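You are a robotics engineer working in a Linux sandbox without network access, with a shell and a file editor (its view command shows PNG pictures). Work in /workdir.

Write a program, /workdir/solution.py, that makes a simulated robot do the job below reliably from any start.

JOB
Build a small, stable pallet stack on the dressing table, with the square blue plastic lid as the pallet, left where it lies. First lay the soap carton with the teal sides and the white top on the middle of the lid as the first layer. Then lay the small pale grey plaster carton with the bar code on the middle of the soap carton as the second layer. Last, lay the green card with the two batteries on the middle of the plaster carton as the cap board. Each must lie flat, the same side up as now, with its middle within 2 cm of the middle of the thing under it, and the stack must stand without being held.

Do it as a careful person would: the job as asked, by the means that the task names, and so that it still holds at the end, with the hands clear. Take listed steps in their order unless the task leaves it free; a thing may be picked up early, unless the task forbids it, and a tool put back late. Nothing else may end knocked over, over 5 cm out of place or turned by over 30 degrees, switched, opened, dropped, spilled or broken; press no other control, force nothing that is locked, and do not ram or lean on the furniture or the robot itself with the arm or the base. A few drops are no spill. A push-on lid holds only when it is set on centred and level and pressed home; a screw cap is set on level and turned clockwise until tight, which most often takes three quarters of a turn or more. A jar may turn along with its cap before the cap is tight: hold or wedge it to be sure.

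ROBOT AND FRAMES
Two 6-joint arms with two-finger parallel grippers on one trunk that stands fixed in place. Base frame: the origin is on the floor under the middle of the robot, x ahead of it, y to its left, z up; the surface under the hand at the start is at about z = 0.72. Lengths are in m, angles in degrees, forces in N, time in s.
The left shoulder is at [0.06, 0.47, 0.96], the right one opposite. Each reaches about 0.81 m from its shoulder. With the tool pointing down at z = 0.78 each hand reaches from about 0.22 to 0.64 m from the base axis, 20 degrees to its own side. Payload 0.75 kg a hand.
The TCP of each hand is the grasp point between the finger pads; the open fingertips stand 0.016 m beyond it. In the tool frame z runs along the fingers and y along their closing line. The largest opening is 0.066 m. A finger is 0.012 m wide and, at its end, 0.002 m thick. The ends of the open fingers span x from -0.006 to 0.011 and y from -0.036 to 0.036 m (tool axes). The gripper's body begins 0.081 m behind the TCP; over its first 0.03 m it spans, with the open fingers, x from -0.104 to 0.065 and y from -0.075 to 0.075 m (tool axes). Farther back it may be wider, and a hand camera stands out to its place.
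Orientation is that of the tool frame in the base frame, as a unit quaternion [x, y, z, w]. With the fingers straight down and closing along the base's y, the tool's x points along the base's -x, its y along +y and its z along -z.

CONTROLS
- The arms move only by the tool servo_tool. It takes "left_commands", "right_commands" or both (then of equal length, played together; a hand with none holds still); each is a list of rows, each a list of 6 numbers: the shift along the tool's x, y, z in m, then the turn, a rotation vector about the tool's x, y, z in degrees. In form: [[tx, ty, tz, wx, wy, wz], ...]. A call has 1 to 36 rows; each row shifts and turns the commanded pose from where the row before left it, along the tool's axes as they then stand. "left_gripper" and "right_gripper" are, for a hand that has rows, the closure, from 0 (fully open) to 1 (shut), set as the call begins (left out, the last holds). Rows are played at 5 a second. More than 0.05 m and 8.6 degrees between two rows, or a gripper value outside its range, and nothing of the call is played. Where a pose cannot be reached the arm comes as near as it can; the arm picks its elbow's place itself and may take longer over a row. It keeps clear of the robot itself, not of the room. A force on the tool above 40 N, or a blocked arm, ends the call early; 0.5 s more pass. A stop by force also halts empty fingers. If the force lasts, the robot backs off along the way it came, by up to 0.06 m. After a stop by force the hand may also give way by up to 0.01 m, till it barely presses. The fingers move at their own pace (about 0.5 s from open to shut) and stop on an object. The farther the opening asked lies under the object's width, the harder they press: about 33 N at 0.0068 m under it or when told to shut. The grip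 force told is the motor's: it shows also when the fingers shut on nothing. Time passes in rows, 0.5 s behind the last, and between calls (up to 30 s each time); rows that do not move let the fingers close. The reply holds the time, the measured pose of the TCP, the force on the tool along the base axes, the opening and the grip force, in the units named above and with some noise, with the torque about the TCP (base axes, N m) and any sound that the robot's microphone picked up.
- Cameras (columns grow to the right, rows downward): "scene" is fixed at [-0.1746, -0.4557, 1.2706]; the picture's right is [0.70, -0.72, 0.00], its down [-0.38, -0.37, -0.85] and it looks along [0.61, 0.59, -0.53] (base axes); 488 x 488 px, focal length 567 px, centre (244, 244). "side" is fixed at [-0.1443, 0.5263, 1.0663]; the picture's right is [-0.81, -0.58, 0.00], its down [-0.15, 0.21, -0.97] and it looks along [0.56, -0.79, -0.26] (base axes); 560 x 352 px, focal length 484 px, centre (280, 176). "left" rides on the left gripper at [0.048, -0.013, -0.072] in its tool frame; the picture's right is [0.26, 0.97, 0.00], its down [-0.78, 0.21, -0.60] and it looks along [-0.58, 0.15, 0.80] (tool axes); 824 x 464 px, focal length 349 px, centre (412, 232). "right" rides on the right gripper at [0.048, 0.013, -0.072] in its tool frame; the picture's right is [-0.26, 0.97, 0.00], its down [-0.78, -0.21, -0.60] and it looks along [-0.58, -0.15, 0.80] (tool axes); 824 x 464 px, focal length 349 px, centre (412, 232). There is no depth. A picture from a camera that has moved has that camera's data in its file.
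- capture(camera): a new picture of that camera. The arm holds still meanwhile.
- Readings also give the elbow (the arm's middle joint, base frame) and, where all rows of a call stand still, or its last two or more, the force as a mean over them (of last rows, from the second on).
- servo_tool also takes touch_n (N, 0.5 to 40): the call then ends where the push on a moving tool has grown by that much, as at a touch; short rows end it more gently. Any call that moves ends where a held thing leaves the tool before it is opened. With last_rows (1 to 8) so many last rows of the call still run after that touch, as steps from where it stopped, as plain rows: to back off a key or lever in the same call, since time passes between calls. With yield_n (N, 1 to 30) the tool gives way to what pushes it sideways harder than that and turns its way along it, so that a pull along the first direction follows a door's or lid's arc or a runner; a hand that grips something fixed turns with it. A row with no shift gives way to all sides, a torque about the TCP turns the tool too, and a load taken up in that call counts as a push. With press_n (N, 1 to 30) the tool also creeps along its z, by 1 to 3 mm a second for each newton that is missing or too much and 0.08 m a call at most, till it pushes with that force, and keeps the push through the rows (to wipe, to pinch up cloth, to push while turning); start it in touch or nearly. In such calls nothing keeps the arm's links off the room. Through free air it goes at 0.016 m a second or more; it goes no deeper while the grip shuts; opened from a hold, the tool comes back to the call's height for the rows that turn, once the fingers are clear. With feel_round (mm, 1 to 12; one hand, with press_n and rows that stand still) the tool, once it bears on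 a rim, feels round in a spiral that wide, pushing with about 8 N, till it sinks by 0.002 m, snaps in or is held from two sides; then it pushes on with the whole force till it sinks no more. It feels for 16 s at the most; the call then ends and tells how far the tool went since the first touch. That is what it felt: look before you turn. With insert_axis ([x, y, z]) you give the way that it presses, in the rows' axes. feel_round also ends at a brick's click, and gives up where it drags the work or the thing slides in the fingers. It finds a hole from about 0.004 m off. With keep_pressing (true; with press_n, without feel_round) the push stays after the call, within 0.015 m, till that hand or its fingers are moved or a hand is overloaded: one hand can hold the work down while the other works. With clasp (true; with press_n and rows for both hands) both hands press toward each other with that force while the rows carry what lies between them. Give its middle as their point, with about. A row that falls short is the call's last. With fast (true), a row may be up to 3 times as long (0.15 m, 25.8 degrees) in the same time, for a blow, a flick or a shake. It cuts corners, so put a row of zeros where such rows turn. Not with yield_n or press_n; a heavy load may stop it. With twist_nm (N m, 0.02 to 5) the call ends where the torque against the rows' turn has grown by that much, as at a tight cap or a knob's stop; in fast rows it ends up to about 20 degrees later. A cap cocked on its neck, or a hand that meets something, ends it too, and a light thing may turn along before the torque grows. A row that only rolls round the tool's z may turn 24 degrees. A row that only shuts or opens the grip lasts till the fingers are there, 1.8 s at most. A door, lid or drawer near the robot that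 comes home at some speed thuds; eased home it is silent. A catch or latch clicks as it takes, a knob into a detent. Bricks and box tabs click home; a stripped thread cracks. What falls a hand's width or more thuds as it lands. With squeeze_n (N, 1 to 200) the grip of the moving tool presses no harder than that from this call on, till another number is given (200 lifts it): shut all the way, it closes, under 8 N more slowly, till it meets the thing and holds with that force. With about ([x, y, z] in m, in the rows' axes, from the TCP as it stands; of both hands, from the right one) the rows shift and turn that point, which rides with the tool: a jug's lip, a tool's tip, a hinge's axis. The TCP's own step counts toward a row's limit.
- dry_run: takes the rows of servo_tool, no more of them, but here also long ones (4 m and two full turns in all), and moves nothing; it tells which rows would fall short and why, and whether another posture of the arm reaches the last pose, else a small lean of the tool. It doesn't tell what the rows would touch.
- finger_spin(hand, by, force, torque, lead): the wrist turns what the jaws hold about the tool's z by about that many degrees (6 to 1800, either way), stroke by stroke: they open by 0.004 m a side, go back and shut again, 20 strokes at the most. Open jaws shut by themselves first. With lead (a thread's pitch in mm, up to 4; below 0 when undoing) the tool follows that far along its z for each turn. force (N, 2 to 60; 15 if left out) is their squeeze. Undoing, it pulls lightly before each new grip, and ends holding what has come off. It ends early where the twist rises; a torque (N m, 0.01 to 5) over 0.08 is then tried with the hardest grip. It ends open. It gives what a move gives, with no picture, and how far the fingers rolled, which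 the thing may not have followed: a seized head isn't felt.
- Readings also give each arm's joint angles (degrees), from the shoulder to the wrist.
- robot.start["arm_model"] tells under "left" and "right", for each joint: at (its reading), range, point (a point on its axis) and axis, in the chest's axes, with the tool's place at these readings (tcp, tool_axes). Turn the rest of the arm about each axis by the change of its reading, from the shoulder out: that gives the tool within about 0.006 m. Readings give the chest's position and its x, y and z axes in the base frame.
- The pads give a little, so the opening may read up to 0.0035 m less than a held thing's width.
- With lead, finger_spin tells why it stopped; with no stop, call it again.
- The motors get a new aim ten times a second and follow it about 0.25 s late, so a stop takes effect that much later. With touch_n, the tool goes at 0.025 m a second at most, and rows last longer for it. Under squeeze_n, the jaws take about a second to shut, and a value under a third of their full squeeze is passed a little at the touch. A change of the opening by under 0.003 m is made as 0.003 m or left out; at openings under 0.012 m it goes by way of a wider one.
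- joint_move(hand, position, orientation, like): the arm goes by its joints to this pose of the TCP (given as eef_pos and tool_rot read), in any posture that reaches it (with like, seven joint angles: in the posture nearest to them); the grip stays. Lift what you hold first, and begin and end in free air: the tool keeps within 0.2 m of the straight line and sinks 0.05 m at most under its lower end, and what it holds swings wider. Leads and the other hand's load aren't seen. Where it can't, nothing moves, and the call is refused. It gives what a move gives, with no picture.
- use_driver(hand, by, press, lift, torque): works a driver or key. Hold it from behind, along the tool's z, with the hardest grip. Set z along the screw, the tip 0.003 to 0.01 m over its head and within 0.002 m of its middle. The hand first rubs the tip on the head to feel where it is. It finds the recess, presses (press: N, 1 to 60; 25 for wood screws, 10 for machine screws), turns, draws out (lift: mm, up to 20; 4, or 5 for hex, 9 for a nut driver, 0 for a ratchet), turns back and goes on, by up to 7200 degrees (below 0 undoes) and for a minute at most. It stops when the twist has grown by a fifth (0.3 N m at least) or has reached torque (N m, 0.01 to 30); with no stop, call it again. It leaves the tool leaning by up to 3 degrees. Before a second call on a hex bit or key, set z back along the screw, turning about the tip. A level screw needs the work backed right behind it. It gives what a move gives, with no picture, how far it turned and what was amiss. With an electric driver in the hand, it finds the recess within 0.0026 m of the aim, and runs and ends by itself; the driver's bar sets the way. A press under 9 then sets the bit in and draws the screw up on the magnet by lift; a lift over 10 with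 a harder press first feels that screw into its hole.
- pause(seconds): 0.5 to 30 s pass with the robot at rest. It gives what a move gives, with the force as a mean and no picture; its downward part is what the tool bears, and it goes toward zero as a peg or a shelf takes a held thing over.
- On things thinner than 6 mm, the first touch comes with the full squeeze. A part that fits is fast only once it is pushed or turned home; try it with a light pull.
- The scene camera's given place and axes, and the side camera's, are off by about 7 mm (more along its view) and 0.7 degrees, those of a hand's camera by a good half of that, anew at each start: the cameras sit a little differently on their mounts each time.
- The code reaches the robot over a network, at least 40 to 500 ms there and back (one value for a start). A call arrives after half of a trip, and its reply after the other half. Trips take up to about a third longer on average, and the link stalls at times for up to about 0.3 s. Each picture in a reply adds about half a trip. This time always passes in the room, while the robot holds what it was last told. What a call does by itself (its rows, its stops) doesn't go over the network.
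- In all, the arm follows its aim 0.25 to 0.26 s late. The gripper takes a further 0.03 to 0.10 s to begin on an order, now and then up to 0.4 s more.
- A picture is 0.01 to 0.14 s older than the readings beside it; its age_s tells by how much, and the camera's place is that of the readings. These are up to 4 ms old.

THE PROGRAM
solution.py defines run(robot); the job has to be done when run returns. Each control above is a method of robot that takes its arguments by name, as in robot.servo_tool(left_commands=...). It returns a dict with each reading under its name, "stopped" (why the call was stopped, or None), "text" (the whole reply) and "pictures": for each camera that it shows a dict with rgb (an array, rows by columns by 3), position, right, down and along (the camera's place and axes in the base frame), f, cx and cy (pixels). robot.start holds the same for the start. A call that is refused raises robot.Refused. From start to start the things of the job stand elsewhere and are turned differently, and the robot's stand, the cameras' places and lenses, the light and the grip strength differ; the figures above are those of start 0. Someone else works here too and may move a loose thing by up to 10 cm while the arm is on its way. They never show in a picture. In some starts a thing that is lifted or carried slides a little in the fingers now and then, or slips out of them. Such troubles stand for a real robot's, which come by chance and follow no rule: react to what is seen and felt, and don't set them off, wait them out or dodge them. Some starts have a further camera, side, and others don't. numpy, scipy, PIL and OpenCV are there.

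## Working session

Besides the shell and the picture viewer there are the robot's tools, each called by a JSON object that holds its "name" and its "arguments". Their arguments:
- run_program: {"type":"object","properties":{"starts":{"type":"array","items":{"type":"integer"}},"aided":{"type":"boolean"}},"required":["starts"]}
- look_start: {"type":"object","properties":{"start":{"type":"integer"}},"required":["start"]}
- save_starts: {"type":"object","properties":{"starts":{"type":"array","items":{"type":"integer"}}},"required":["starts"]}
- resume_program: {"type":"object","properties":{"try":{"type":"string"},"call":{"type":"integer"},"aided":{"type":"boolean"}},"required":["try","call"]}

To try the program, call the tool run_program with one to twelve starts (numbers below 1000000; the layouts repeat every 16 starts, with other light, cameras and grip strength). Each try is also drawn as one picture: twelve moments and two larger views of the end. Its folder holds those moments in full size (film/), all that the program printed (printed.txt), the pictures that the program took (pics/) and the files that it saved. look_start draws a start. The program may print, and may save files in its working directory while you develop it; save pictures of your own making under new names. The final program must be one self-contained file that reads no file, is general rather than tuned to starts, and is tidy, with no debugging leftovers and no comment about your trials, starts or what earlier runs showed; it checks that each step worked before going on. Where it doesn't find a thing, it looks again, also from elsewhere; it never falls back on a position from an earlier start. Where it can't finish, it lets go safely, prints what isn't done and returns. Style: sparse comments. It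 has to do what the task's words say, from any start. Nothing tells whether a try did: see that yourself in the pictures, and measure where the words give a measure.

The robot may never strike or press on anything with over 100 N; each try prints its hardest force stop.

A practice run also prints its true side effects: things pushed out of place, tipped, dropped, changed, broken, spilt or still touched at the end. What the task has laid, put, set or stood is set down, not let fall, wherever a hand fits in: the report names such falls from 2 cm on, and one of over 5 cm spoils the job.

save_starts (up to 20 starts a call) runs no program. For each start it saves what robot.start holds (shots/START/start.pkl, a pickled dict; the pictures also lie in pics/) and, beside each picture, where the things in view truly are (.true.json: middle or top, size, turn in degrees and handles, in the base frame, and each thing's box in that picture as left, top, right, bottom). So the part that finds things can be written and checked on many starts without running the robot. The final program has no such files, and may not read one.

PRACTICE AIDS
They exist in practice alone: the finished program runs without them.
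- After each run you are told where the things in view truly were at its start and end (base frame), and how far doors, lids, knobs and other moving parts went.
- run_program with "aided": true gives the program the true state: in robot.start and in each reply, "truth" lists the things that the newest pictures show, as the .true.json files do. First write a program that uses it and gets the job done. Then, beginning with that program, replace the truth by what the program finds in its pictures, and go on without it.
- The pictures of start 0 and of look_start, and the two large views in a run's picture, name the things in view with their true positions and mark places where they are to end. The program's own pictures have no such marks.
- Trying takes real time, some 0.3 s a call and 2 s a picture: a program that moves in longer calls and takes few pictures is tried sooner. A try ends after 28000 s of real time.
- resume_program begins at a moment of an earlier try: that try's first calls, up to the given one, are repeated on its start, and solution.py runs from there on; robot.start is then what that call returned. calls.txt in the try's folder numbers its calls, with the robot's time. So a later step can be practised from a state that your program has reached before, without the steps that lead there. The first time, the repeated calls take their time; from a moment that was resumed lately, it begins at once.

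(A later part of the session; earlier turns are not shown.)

```bash
cd /workdir; cat dev/src/p5_*.py dev/src/p6_*.py; cat dev/dbg.py
```

```text
# Planning

Grip = namedtuple("Grip", "width tip opening release squeeze")
GRIPS = {
    "soap": Grip(0.052, 0.010, OPEN, OPEN, 8),
    "plaster": Grip(0.047, 0.004, OPEN, OPEN, 6),
    "card": Grip(0.035, 0.004, 0.049, 0.052, 8),
}
RELAY_COST = 1.6
HOVER = 0.02


def grasps(name, leans=(0, -7, 7)):
    """Tool poses in the thing's frame, and what each costs."""
    shape, grip = SHAPES[name], GRIPS[name]
    yaws = (0, 180, 90, 270) if shape.size[0] < OPEN else (0, 180)
    yaw, tilt, lean = np.transpose(list(itertools.product(yaws, (0, 10, 20, 29, 37), leans)))
    G = down((0, 0, 0), yaw, tilt, lean)
    tips = apply(G, block((-0.006, 0.011, 2), (-grip.opening / 2, grip.opening / 2, 2), (0.016, 0.016, 1)))
    pad = apply(G, [(0.002, 0, 0.016 - (shape.height - grip.tip) / 2)])[:, 0]
    G[:, :3, 3] = np.c_[shape.handle[:2] - pad[:, :2], grip.tip - tips[..., 2].min(1)]
    return G, (tilt / 27) ** 2 + tilt / 60 + 0.025 * abs(lean) / shape.height * 0.15 + 3 * (yaw % 180 > 0)


def lookout(tool, name):
    """Where the hand's camera has the whole of a thing in view before it takes it."""
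    return backed(tool, 0.085, 0.04 if name == "card" else 0.025)


class Planner:
    """Chooses hands, grasps and resting places by their reach and by the room they leave."""

    def __init__(self, world):
        self.world, self.failures = world, {}

    def cost(self, arm, tools, name, floor):
        """What it costs to have the tool at these poses, with the thing's underside at a height."""
        world = self.world
        cost = arm.strain(world.reading(arm, tools)) + np.minimum(0.3 * arm.strain(world.reading(arm, lookout(tools, name))), 1)
        cost += 25 * ramp(-tools[..., 2, 2], 0.68, 0.5)
        reached = np.isfinite(cost)
        points = apply(tools[reached], np.vstack(hand_parts(GRIPS[name].opening)))
        room, height = world.room_at(points), points[..., 2] - TABLE
        over = ramp(room, 0.01, -0.008) * ramp(height, 0.06, 0.04) + ramp(room, -0.005, -0.05) * ramp(height, 0.16, 0.11)
        cost[reached] += 2.5 * over.max(1, initial=0) + 5 * over.mean(1) + 15 * ramp(height.min(1, initial=1), 0, -0.004)
        for other, T in world.lying(name):
            if world.top(other) > floor + 0.002:
                cost[reached] += 8 * ramp(SHAPES[other].distance(T, points).min(1, initial=1), 0.016, 0) ** 2
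        return cost

    def seat(self, name, support, yaw):
        """The thing's pose on its support, turned against it. The card's heavy end is drawn in."""
        under = self.world.T[support]
        middle = [*SHAPES[support].centre(under)[:2], self.world.top(support)]
        return flat(middle, yaw_of(under) + yaw) @ pose(p=(-0.35 * SHAPES[name].handle[0], 0, 0))

    def seat_costs(self, arm, name, support, holds):
        """The soap lies level across the lid's rim on a diagonal; the others lie best along their support."""
        yaws = np.arange(0, 360, 15)
        askew = abs(wrap(yaws - 45, 90)) / 30 if support == "lid" else abs(wrap(yaws, 180)) / 110
        seats = self.seat(name, support, yaws)
        return yaws, askew + self.cost(arm, seats @ holds[:, None], name, self.world.top(support))

    def spots(self, name, support):
        """Free places on the table, with what it costs to go on from each to the support."""
        world, radius = self.world, SHAPES[name].radius
        points = GRID[::6, ::6][inside_by(world.ground)[::6, ::6] > 0.025]
        cramped = 3 * ramp(world.room_at(points), radius + 0.015, 0) + world.brink(points)
        for other, T in world.lying(name):
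            cramped += 8 * ramp(SHAPES[other].distance(T, points), radius + 0.025, radius - 0.01) ** 2
        cramped += 2 * norm(points[:, :2] - world.T[name][:2, 3], axis=1) + 4 * abs(points[:, 1])
        best = np.argsort(cramped)[:24]
        spots = flat(points[best, None], np.arange(0, 360, 30)).reshape(-1, 4, 4)
        cost = np.repeat(cramped[best] - cramped.min(), 12)
        if support:
            G, effort = grasps(name, [0])
            cost += RELAY_COST + np.min([
                (effort + self.seat_costs(arm, name, support, G)[1].min(1))[:, None] + self.cost(arm, spots @ G[:, None], name, TABLE)
                for arm in world.arms.values()], axis=(0, 1)).clip(0, 30)
        return spots, cost

    def destinations(self, arm, name, support, holds, starts, spots):
        """For each hold, the cost of each place: first the seats on the support, then the spots."""
        places, cost = spots[0], spots[1] + self.cost(arm, spots[0] @ holds[:, None], name, TABLE)
        yaws = []
        if support:
            yaws, seated = self.seat_costs(arm, name, support, holds)
            places, cost = np.vstack([self.seat(name, support, yaws), places]), np.hstack([seated, cost])
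        roll = arm.joints(places @ holds[:, None])[..., 5] - arm.joints(starts)[:, None, 5]
        return yaws, cost + abs(roll) / 300

    def pick(self, name, support):
        """The best hand and grasp, with a key to remember it by."""
        world, spots = self.world, self.spots(name, support)
        (G, effort), holds, options = grasps(name), grasps(name, [0])[0], []
        for arm in world.arms.values():
            onward = self.destinations(arm, name, support, holds, world.T[name] @ holds, spots)[1].min(1)
            cost = effort + self.cost(arm, world.T[name] @ G, name, world.T[name][2, 3]) + np.repeat(onward, len(G) // len(holds))
            options += [(c + self.failures.get((name, arm.name, i), 0), (name, arm.name, i)) for i, c in enumerate(cost)]
        cost, key = min(options)
        if cost > 25:
            raise GiveUp(f"neither hand can get at the {name}")
        return world.arms[key[1]], G[key[2]], key

    def place(self, support):
        """Where the held thing goes: a turn on the support, or else a pose on the table."""
        world = self.world
        arm, name, spots = world.holder, world.held, self.spots(world.held, support)
        yaws, cost = self.destinations(arm, name, support, self.carried()[None], world.tool(arm)[None], spots)
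        best = cost[0].argmin()
        if not np.isfinite(cost[0, best]):
            raise GiveUp(f"there is no place in reach for the {name}")
        return (yaws[best], None) if best < len(yaws) else (None, spots[0][best - len(yaws)])

    def carried(self):
        """The tool's pose over a level place for the held thing, so that its lowest corner just touches."""
        world, shape = self.world, SHAPES[self.world.held]
        G = inv(world.hold)
        yaw, pitch, lean = Rot.from_matrix(G[:3, :3] @ np.diag([-1, 1, -1])).as_euler("ZYX", degrees=True)
        G = down((0, 0, 0), yaw, np.clip(-pitch, -8, 38), lean)
        thing = G @ world.hold
        return shifted(G, -np.r_[shape.centre(thing)[:2], apply(thing, shape.hull)[:, 2].min()])

    def vantage(self, view, support, above):
        """A tool pose beside the support from which the held thing hides little of it."""
        world, arm = self.world, self.world.holder
        angle, distance, rise = block((0, 330, 12), (0.06, 0.12, 3), (0, 0.03, 2)).T
        tools = shifted(above, turn("Z", angle)[:, :, 0] * distance[:, None] + rise[:, None] * UP)
        view = view.without([])
        view.T = view.mount
        view.hide(apply(world.hold, SHAPES[world.held].hull))
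        seen = sum(weight * np.minimum(shown(view, SHAPES[name], inv(tools) @ world.T[name]), 0.6)
                   for name, weight in ((support, 9), ("lid", 1.5)))
        detour = norm(tools[:, :3, 3] - world.tool(arm)[:3, 3], axis=1) + distance + 2 * rise
        risk = 10 * np.maximum(self.headroom(arm, tools), 0) + 2 * world.brink(tools[:, :3, 3])
        cost = self.cost(arm, tools, world.held, world.top(support)) + 6 * detour + risk - seen
        return tools[cost.argmin()] if np.isfinite(cost.min()) else above

    def headroom(self, arm, tools):
        """How far the hand, with what it holds, must rise to pass clear of all that lies beneath."""
        world, parts = self.world, hand_parts(arm.gap)
        if world.holder is arm:
            parts += (apply(world.hold, SHAPES[world.held].points),)
        points = apply(tools, np.vstack(parts))
        room = world.room_at(points)
        floor = TABLE + HOVER + 0.04 * ramp(room, 0.01, -0.01) + 0.1 * ramp(room, -0.015, -0.06)
        for name, T in world.lying():
            beside = SHAPES[name].distance(T, points * (1, 1, 0) + T[2, 3] * UP)
            floor = np.maximum(floor, apply(T, SHAPES[name].hull)[:, 2].max() + HOVER - 1.5 * np.maximum(beside - 0.02, 0))
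        return (floor - points[..., 2]).max(-1)

    def route(self, arm, goal):
        """Tool poses to the goal: well above things with an empty hand, low with a full one."""
        start = self.world.tool(arm)
        poses = np.vstack([[start], arm.path(start, goal)])
        rise = self.headroom(arm, poses)
        if self.world.holder is arm:
            rise = np.maximum(rise, -np.minimum(*(norm(poses[:, :2, 3] - end[:2, 3], axis=1) for end in (start, goal))))
        else:
            rise = np.maximum(rise + 0.03, 0)
        poses = shifted(poses, rise[:, None] * UP)
        return np.vstack([arm.path(start, poses[0]), poses[1:], arm.path(poses[-1], goal)])


# The job

class Setback(Exception):
    """A step went wrong; the job goes on from what can be seen."""


class GiveUp(Exception):
    """The job can't be finished."""


class Job:
    def __init__(self, robot):
        self.robot = robot
        self.arms = {name: Arm(robot, name) for name in ("left", "right")}
        self.world = World(robot, self.arms)
        self.planner = Planner(self.world)
        self.laid = dict.fromkeys(STACK, 0)
        self.active = None

    def check(self, arm, done, trouble):
        if self.world.holder is arm and arm.gap < GRIPS[self.world.held].width - 0.008:
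            raise Setback(f"the {self.world.held} slipped out")
        if not done:
            raise Setback(trouble)

    def travel(self, arm, goal):
        self.active = arm
        self.check(arm, arm.follow(self.world.reading(arm, self.planner.route(arm, goal))), "the arm was stopped")

    def settle(self, arm, goal, tolerance):
        self.check(arm, arm.settle(self.world.reading(arm, goal), tolerance), "the hand did not get there")

    def withdraw(self, arm, distance):
        return arm.go(backed(arm.T, distance), step=0.008)

    def park(self, *arms):
        for arm in arms:
            home = down((0.3, 0.36 * arm.side, 0.97), -30 * arm.side)
            if differ(self.world.tool(arm), home, 0.05, 20):
                self.travel(arm, home)

    def other(self, arm):
        return next(other for other in self.arms.values() if other is not arm)

    def see(self, camera, name):
        """A new view, if the thing is found in it."""
        view = self.world.look(camera)
        return view if view.seen.get(name) or self.world.find(view, name) else None

    def viewpoints(self):
        """Yields cameras to look with; the hands move out of the way, round where things were, and over the table."""
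        world, arms = self.world, self.arms.values()
        yield from world.fixed
        self.park(*arms)
        yield from world.fixed
        tour = [(arm, backed(down([*T[:2, 3], TABLE + 0.05], yaw * arm.side), 0.1, 0.04))
                for name, T in world.lying() if name in world.missing for yaw in (-70, 20, -140) for arm in arms]
        tour += [(arm, down((x, y * arm.side, 0.95), yaw * arm.side))
                 for x, y, yaw in ((0.3, 0.08, 0), (0.28, 0.28, 0), (0.43, 0.12, -50), (0.42, 0.3, 20)) for arm in arms]
        for arm, tool in tour:
            tool = shifted(tool, max(self.planner.headroom(arm, tool), 0) * UP)
            if np.isfinite(arm.strain(world.reading(arm, tool))):
                self.park(self.other(arm))
                self.travel(arm, tool)
                yield arm.name

    def locate(self, views=()):
        """Looks from one place after another until no thing is missing."""
        world, seen = self.world, []
        for view in itertools.chain(views, map(world.look, self.viewpoints())):
            seen.append(view)
            for name in STACK:
                if name in world.missing:
                    world.find(view, name, near=0.1 + 0.05 * len(seen))
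            if not world.missing and len(seen) >= len(views):
                return seen
        raise GiveUp(f"the {' and the '.join(sorted(world.missing))} could not be found")

    def survey(self):
        world, pictures = self.world, self.robot.start["pictures"]
        views = self.locate([world.look(camera, pictures[camera]) for camera in world.fixed + list(self.arms)])
        for view in views:
            for name in STACK:
                if name not in view.seen:
                    world.track(view, name)
        world.map_table(views)

    def in_place(self, name):
        world, support = self.world, STACK[STACK.index(name) - 1]
        if name == world.held or {name, support} & world.missing or world.beneath(name, world.T[name]) != support:
            return False
        offset = SHAPES[name].centre(world.T[name]) - SHAPES[support].centre(world.T[support])
        strict = self.laid[name] < 3 and not any(world.beneath(other, T) == name for other, T in world.lying())
        return norm(offset[:2]) < (0.014 if strict else 0.018) and tilt_of(world.T[name]) < 9

    def next_move(self):
        """The next thing to move and what it goes on: nothing, if it is merely in the way."""
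        world = self.world
        for support, name in zip(STACK, STACK[1:]):
            if not self.in_place(name):
                pile = {name, support}
                for other, T in sorted(world.lying(name), key=lambda item: item[1][2, 3]):
                    if world.beneath(other, T) in pile:
                        pile.add(other)
                pile -= {name, support}
                return (max(pile, key=world.top), None) if pile else (name, support)
        return None

    def confirm(self, camera, name, expected, distance):
        view = self.see(camera, name)
        if not view:
            self.world.missing.add(name)
            raise Setback(f"the {name} is not where it was")
        if differ(self.world.T[name], expected, distance, 15):
            raise Setback(f"the {name} has moved")
        return view

    def close_in(self, arm, name, aim, play):
        """Brings the tool to a pose in a thing's frame, looking again until it is there within some play."""
        world = self.world
        for _ in range(4):
            self.settle(arm, world.T[name] @ aim, 0.003)
            self.confirm(arm.name, name, world.T[name], 0.01)
            if (abs(inv(world.T[name] @ aim) @ world.tool(arm))[:3, 3] < play).all():
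                return

    def pick_up(self, name, support):
        world, grip = self.world, GRIPS[name]
        arm, grasp, key = self.planner.pick(name, support)
        self.planner.failures[key] = self.planner.failures.get(key, 0) + 0.5
        self.park(self.other(arm))
        self.travel(arm, lookout(world.T[name] @ grasp, name))
        if abs(arm.gap - grip.opening) > 0.002:
            arm.grip(grip.opening)
        view = self.confirm(arm.name, name, world.T[name], 0.025)
        if name == "plaster" and name in world.fallen:
            self.check(arm, shows_bar_code(view, world.T[name]), "the plaster seems to lie upside down")
        self.check(arm, np.isfinite(arm.strain(world.reading(arm, world.T[name] @ grasp))), "it is out of reach")
        width = grip.width if abs(grasp[1, 1]) > 0.7 else SHAPES[name].size[0]
        self.close_in(arm, name, backed(grasp, SHAPES[name].height - grip.tip + 0.014), (0.005, (grip.opening - width) / 4, 0.005))
        self.close_in(arm, name, grasp, (0.004, 0.0035, 0.003))
        arm.grip(0, squeeze_n=grip.squeeze)
        self.check(arm, abs(arm.gap - width) < 0.005, f"the fingers missed the {name}")
        world.take(arm, name)
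        self.check(arm, arm.go(shifted(arm.T, HOVER * UP), step=0.007), "the lift was stopped")

    def watch(self, camera, support):
        """Looks at the support; if it is seen to have gone, looks for it."""
        world = self.world
        view = world.look(camera)
        if support and view.seen[support] is False:
            world.missing.add(support)
            if not (world.find(view, support) or any(self.see(camera, support) for camera in world.fixed)):
                raise Setback(f"the {support} is not where it was")
        return view.seen.get(support)

    def put_down(self, support):
        world, planner = self.world, self.planner
        arm, name = world.holder, world.held
        view = world.look(arm.name)
        yaw, spot = planner.place(support)
        support = support if spot is None else None

        def goal(height):
            return shifted((planner.seat(name, support, yaw) if support else spot) @ planner.carried(), height * UP)

        if support:
            planned = world.T[support]
            self.travel(arm, planner.vantage(view, support, goal(HOVER)))
            any(self.watch(camera, support) for camera in [arm.name] + world.fixed)
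            self.check(arm, not differ(world.T[support], planned, 0.025, 15), f"the {support} has moved")
            self.check(arm, self.next_move() == (name, support), "the stack has changed")
        self.travel(arm, goal(HOVER))
        self.settle(arm, goal(HOVER), 0.005)
        planned = goal(0)
        for camera in (arm.name, "scene") if support else (arm.name,):
            self.watch(camera, support)
        self.check(arm, not differ(goal(0), planned, 0.015, 15), "the place has moved")
        self.settle(arm, goal(0.008), 0.003)
        self.lower(arm, goal(0)[2, 3])
        world.look(arm.name)
        self.let_go(arm)
        self.laid[name] += bool(support)
        self.travel(arm, lookout(planned, name))
        if not self.see(arm.name, name):
            world.lose(name)

    def lower(self, arm, height):
        """Goes down in small steps until the held thing bears, about at the tool's expected height."""
        aim, stalled = arm.T, 0
        while True:
            before, aim = arm.T[2, 3], shifted(aim, -0.003 * UP)
            self.check(arm, arm.follow(aim[None], free=False), "setting down was stopped")
            stalled = stalled + 1 if before - arm.T[2, 3] < 0.0013 else 0
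            above = self.world.tool(arm)[2, 3] - height
            if stalled and above < 0.003 * stalled:
                return
            self.check(arm, stalled < 4 and above > -0.009, "the place is not as high as it was")

    def let_go(self, arm):
        name = self.world.held
        arm.relax()
        self.world.release()
        arm.grip(GRIPS[name].release if arm.gap < GRIPS[name].width + 0.005 else OPEN)
        self.withdraw(arm, SHAPES[name].height + 0.012)

    def recover(self):
        """Gets the working hand clear after a setback."""
        world, arm = self.world, self.active
        if world.held and arm.gap < GRIPS[world.held].width - 0.008:
            lost = world.held
            world.release()
            world.lose(lost)
            arm.go(shifted(arm.T, 0.04 * UP), step=0.01)
            arm.grip(OPEN)
        if world.held:
            arm.go(shifted(arm.T, np.clip(self.planner.headroom(arm, world.tool(arm)), 0.005, 0.04) * UP), step=0.007)
        elif arm:
            if arm.gap < OPEN - 0.003:
                arm.grip(min(arm.gap + 0.014, OPEN))
            self.withdraw(arm, np.clip(self.planner.headroom(arm, world.tool(arm)) + 0.03, 0, 0.08))
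            view = world.look(arm.name)
            for name in STACK:
                if name in world.missing and name in world.T:
                    world.find(view, name)

    def step(self):
        """Does the next thing that is needed. Returns whether the stack is finished."""
        world = self.world
        if world.ground is None:
            self.survey()
        elif world.held:
            name, support = self.next_move() if not world.missing else (None, None)
            self.put_down(support if name == world.held else None)
        elif world.missing:
            self.locate()
        elif self.next_move():
            self.pick_up(*self.next_move())
        else:
            self.park(*self.arms.values())
            verdicts = [world.look(camera).seen[STACK[-1]] for camera in world.fixed]
            if False in verdicts and True not in verdicts:
                world.missing.add(STACK[-1])
            return not self.next_move()
        return False

    def build(self):
        troubles = Counter()
        for _ in range(60):
            try:
                if self.step():
                    return
            except Setback as setback:
                print(f"Setback: {setback}.")
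                self.recover()
                troubles[str(setback)] += 1
                if troubles[str(setback)] > 6:
                    raise GiveUp(str(setback)) from None
        raise GiveUp("too many tries failed")

    def stand_down(self):
        """Sets down whatever is held and takes the hands clear."""
        world = self.world
        with contextlib.suppress(Setback, GiveUp, self.robot.Refused):
            if world.held:
                self.put_down(None)
        with contextlib.suppress(Setback, self.robot.Refused):
            if world.held:
                arm, T = world.holder, world.tool(world.holder) @ world.hold
                drop = apply(T, SHAPES[world.held].hull)[:, 2].min() - world.top(world.beneath(world.held, T))
                with contextlib.suppress(Setback):
                    self.lower(arm, world.tool(arm)[2, 3] - drop)
                self.let_go(arm)
            self.park(*self.arms.values())


def run(robot):
    job = Job(robot)
    try:
        job.build()
        print("Done: the soap, the plaster and the card are stacked on the lid.")
    except (GiveUp, robot.Refused) as reason:
        job.stand_down()
        undone = [name for name in STACK[1:] if not job.in_place(name)]
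        print(f"Not done, because {reason}. Not known to be in place: {', '.join(undone) or 'nothing'}.")


# ---- practice-only logging ----
import pickle, sys, time, traceback
NOSIDE, DROPS = False, 0
_N = {'food box lid': 'lid', 'soap box': 'soap', 'plaster box': 'plaster', 'battery pack': 'card'}
_W = []; _SUP = [None]; _F = open('notes.txt', 'w'); _L = []; _TR = {}; _Q = {}; _run = run; _cnt = [0]
np.set_printoptions(precision=1, suppress=True, linewidth=200)
def _p(*a): _F.write(' '.join(map(str, a)) + '\n'); _F.flush()
def _who():
    f = sys._getframe(2); names = []
    while f:
        if f.f_code.co_name in ('pick_up', 'put_down', 'close_in', 'survey', 'locate', 'recover', 'lower', 'let_go', 'park', 'travel', 'settle', 'stand_down') : names.append(f.f_code.co_name[:4] + (str(f.f_lineno - f.f_code.co_firstlineno) if '_' in f.f_code.co_name else ''))
        f = f.f_back
    return '.'.join(dict.fromkeys(names[::-1]))
class _Robot:
    def __init__(s, r):
        s.rng = np.random.default_rng(int(abs(r.start['left_eef_pos'][0]) * 1e4)); s.drops = DROPS; s.victim = s.rng.choice(STACK[2:] if DROPS == 2 else STACK[1:]); s.drops = min(DROPS, 1)
        if NOSIDE: r.start['pictures'].pop('side', None)
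        s.r = r; s.start = r.start; s.Refused = r.Refused; s.learn(r.start); _L.append(('start', r.start))
    def learn(s, r):
        for t in r.get('truth') or []:
            if t['name'] in _N: _TR[_N[t['name']]] = t
    def servo_tool(s, **k):
        w = _W[0] if _W else None
        if s.drops and w and w.held == s.victim and 'trav' in _who() and _SUP[0]:
            key = w.holder.name + '_commands'; T = w.tool(w.holder); ok = []
            for i, row in enumerate(k[key]):
                T = T @ pose(Rot.from_rotvec(row[3:], degrees=True).as_matrix(), row[:3])
                if norm((T @ w.hold)[:2, 3] - w.T['lid'][:2, 3]) < s.__dict__.setdefault('dist', s.rng.uniform(0.03, 0.06) if DROPS == 2 else s.rng.uniform(0.015, 0.09)): ok.append(i)
            if ok:
                s.drops -= 1; _print('FORCED DROP', w.held, 'at %.0f mm' % (s.dist * 1e3)); _p('FORCED DROP', w.held, s.dist)
                s.r.servo_tool(**{key: k[key][:ok[0] + 1]}); g = w.holder.name + '_gripper'
                s.r.servo_tool(**{key: [[0] * 6] * 3, g: 0.0}); r = s.r.servo_tool(**{key: [[0] * 6] * 3, g: 1.0}); r['stopped'] = 'forced'
                _L.append(('servo', k, r)); _cnt[0] += 1; return r
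        r = s.r.servo_tool(**k); _L.append(('servo', k, r)); _cnt[0] += 1
        if r['stopped']: _p('   STOP', _who(), r['stopped'][:110])
        return r
    def capture(s, **k):
        r = s.r.capture(**k); s.learn(r); _L.append(('capture', k, r)); _cnt[0] += 1; return r
_best = best_fit
def best_fit(view, shape, starts):
    f = _best(view, shape, starts); k = next(k for k, s in SHAPES.items() if s is shape)
    if k not in _Q or f.quality > _Q[k].quality: _Q[k] = f
    return f
def _err(w, k):
    if k not in w.T or k not in _TR or 'lid' not in w.T or 'lid' not in _TR: return ' ' * 10
    ref = 'lid'
    e = (SHAPES[k].centre(w.T[k]) - SHAPES[ref].centre(w.T[ref]) - _TR[k]['centre'] + _TR[ref]['centre']) * 1e3
    return ' %3.0f%3.0f%3.0f' % tuple(e) if k != 'lid' else ''
_look = World.look
def look(w, camera, picture=None):
    _W[:] = [w]; _Q.clear(); v = _look(w, camera, picture); s = '%3d %-14s %s' % (_cnt[0], _who()[:14], camera[:2])
    for k in STACK:
        s += ' |' + ('H' if k == w.held else '') + {None: '-', True: '+', False: 'x'}[v.seen.get(k)] + ('%.2f/%.1f' % (_Q[k].quality, _Q[k].shown) if k in _Q else '') + (_err(w, k) if _TR else '')
    if w.held: s += ' hold %s %.0f' % (SHAPES[w.held].centre(w.hold) * 1e3, np.degrees(np.arcsin(w.hold[0, 2])))
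    _p(s)
    _L.append(('state', _cnt[0], camera, _who(), {k: inv(w.eye(v)) @ T for k, T in w.T.items()}, dict(v.seen), {k: T.copy() for k, T in w.T.items()}, dict(_TR)))
    return v
World.look = look
_find = World.find
def find(w, v, name, *a):
    r = _find(w, v, name, *a); _p('     find', name, v.camera, r, (w.T[name][:3, 3] * 1e3).round() if r else '', 'tilt %.0f' % tilt_of(w.T[name]) if r else ''); return r
World.find = find
_pick = Planner.pick
def pick(s, name, support):
    t = time.time(); arm, G, key = _pick(s, name, support)
    _p('PICK', name, '->', support, arm.name, Rot.from_matrix(G[:3, :3] @ np.diag([-1, 1, -1])).as_euler('ZYX', degrees=True).round(), 'cost %.1f' % s.cost(arm, (s.world.T[name] @ G)[None], name, s.world.T[name][2, 3])[0], '%.1fs' % (time.time() - t)); return arm, G, key
Planner.pick = pick
_place = Planner.place
def place(s, support):
    r = _place(s, support); _SUP[0] = r[1] is None; _p('PLACE', support, r[0], '' if r[1] is None else (r[1][:3, 3] * 1e3, yaw_of(r[1]))); return r
Planner.place = place
_follow = Arm.follow
def follow(a, poses, free=True):
    r = _follow(a, poses, free); f = _L[-1][2][a.name + '_force']
    _p('        %3d mv %-18s n%d err %s F%.0f gap %.1f' % (_cnt[0], _who()[:18], len(poses), (a.T[:3, 3] - poses[-1][:3, 3]) * 1e3, norm(f), a.gap * 1e3)); return r
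Arm.follow = follow
_print = print
def print(*a): _p('!!', *a); _print(*a)
def run(robot):
    t = time.time()
    try: _run(_Robot(robot))
    except Exception: _p(traceback.format_exc()); _print(traceback.format_exc())
    _print('calls', _cnt[0], 'real %.0fs' % (time.time() - t))
    pickle.dump(_L, open('log.pkl', 'wb'))
```

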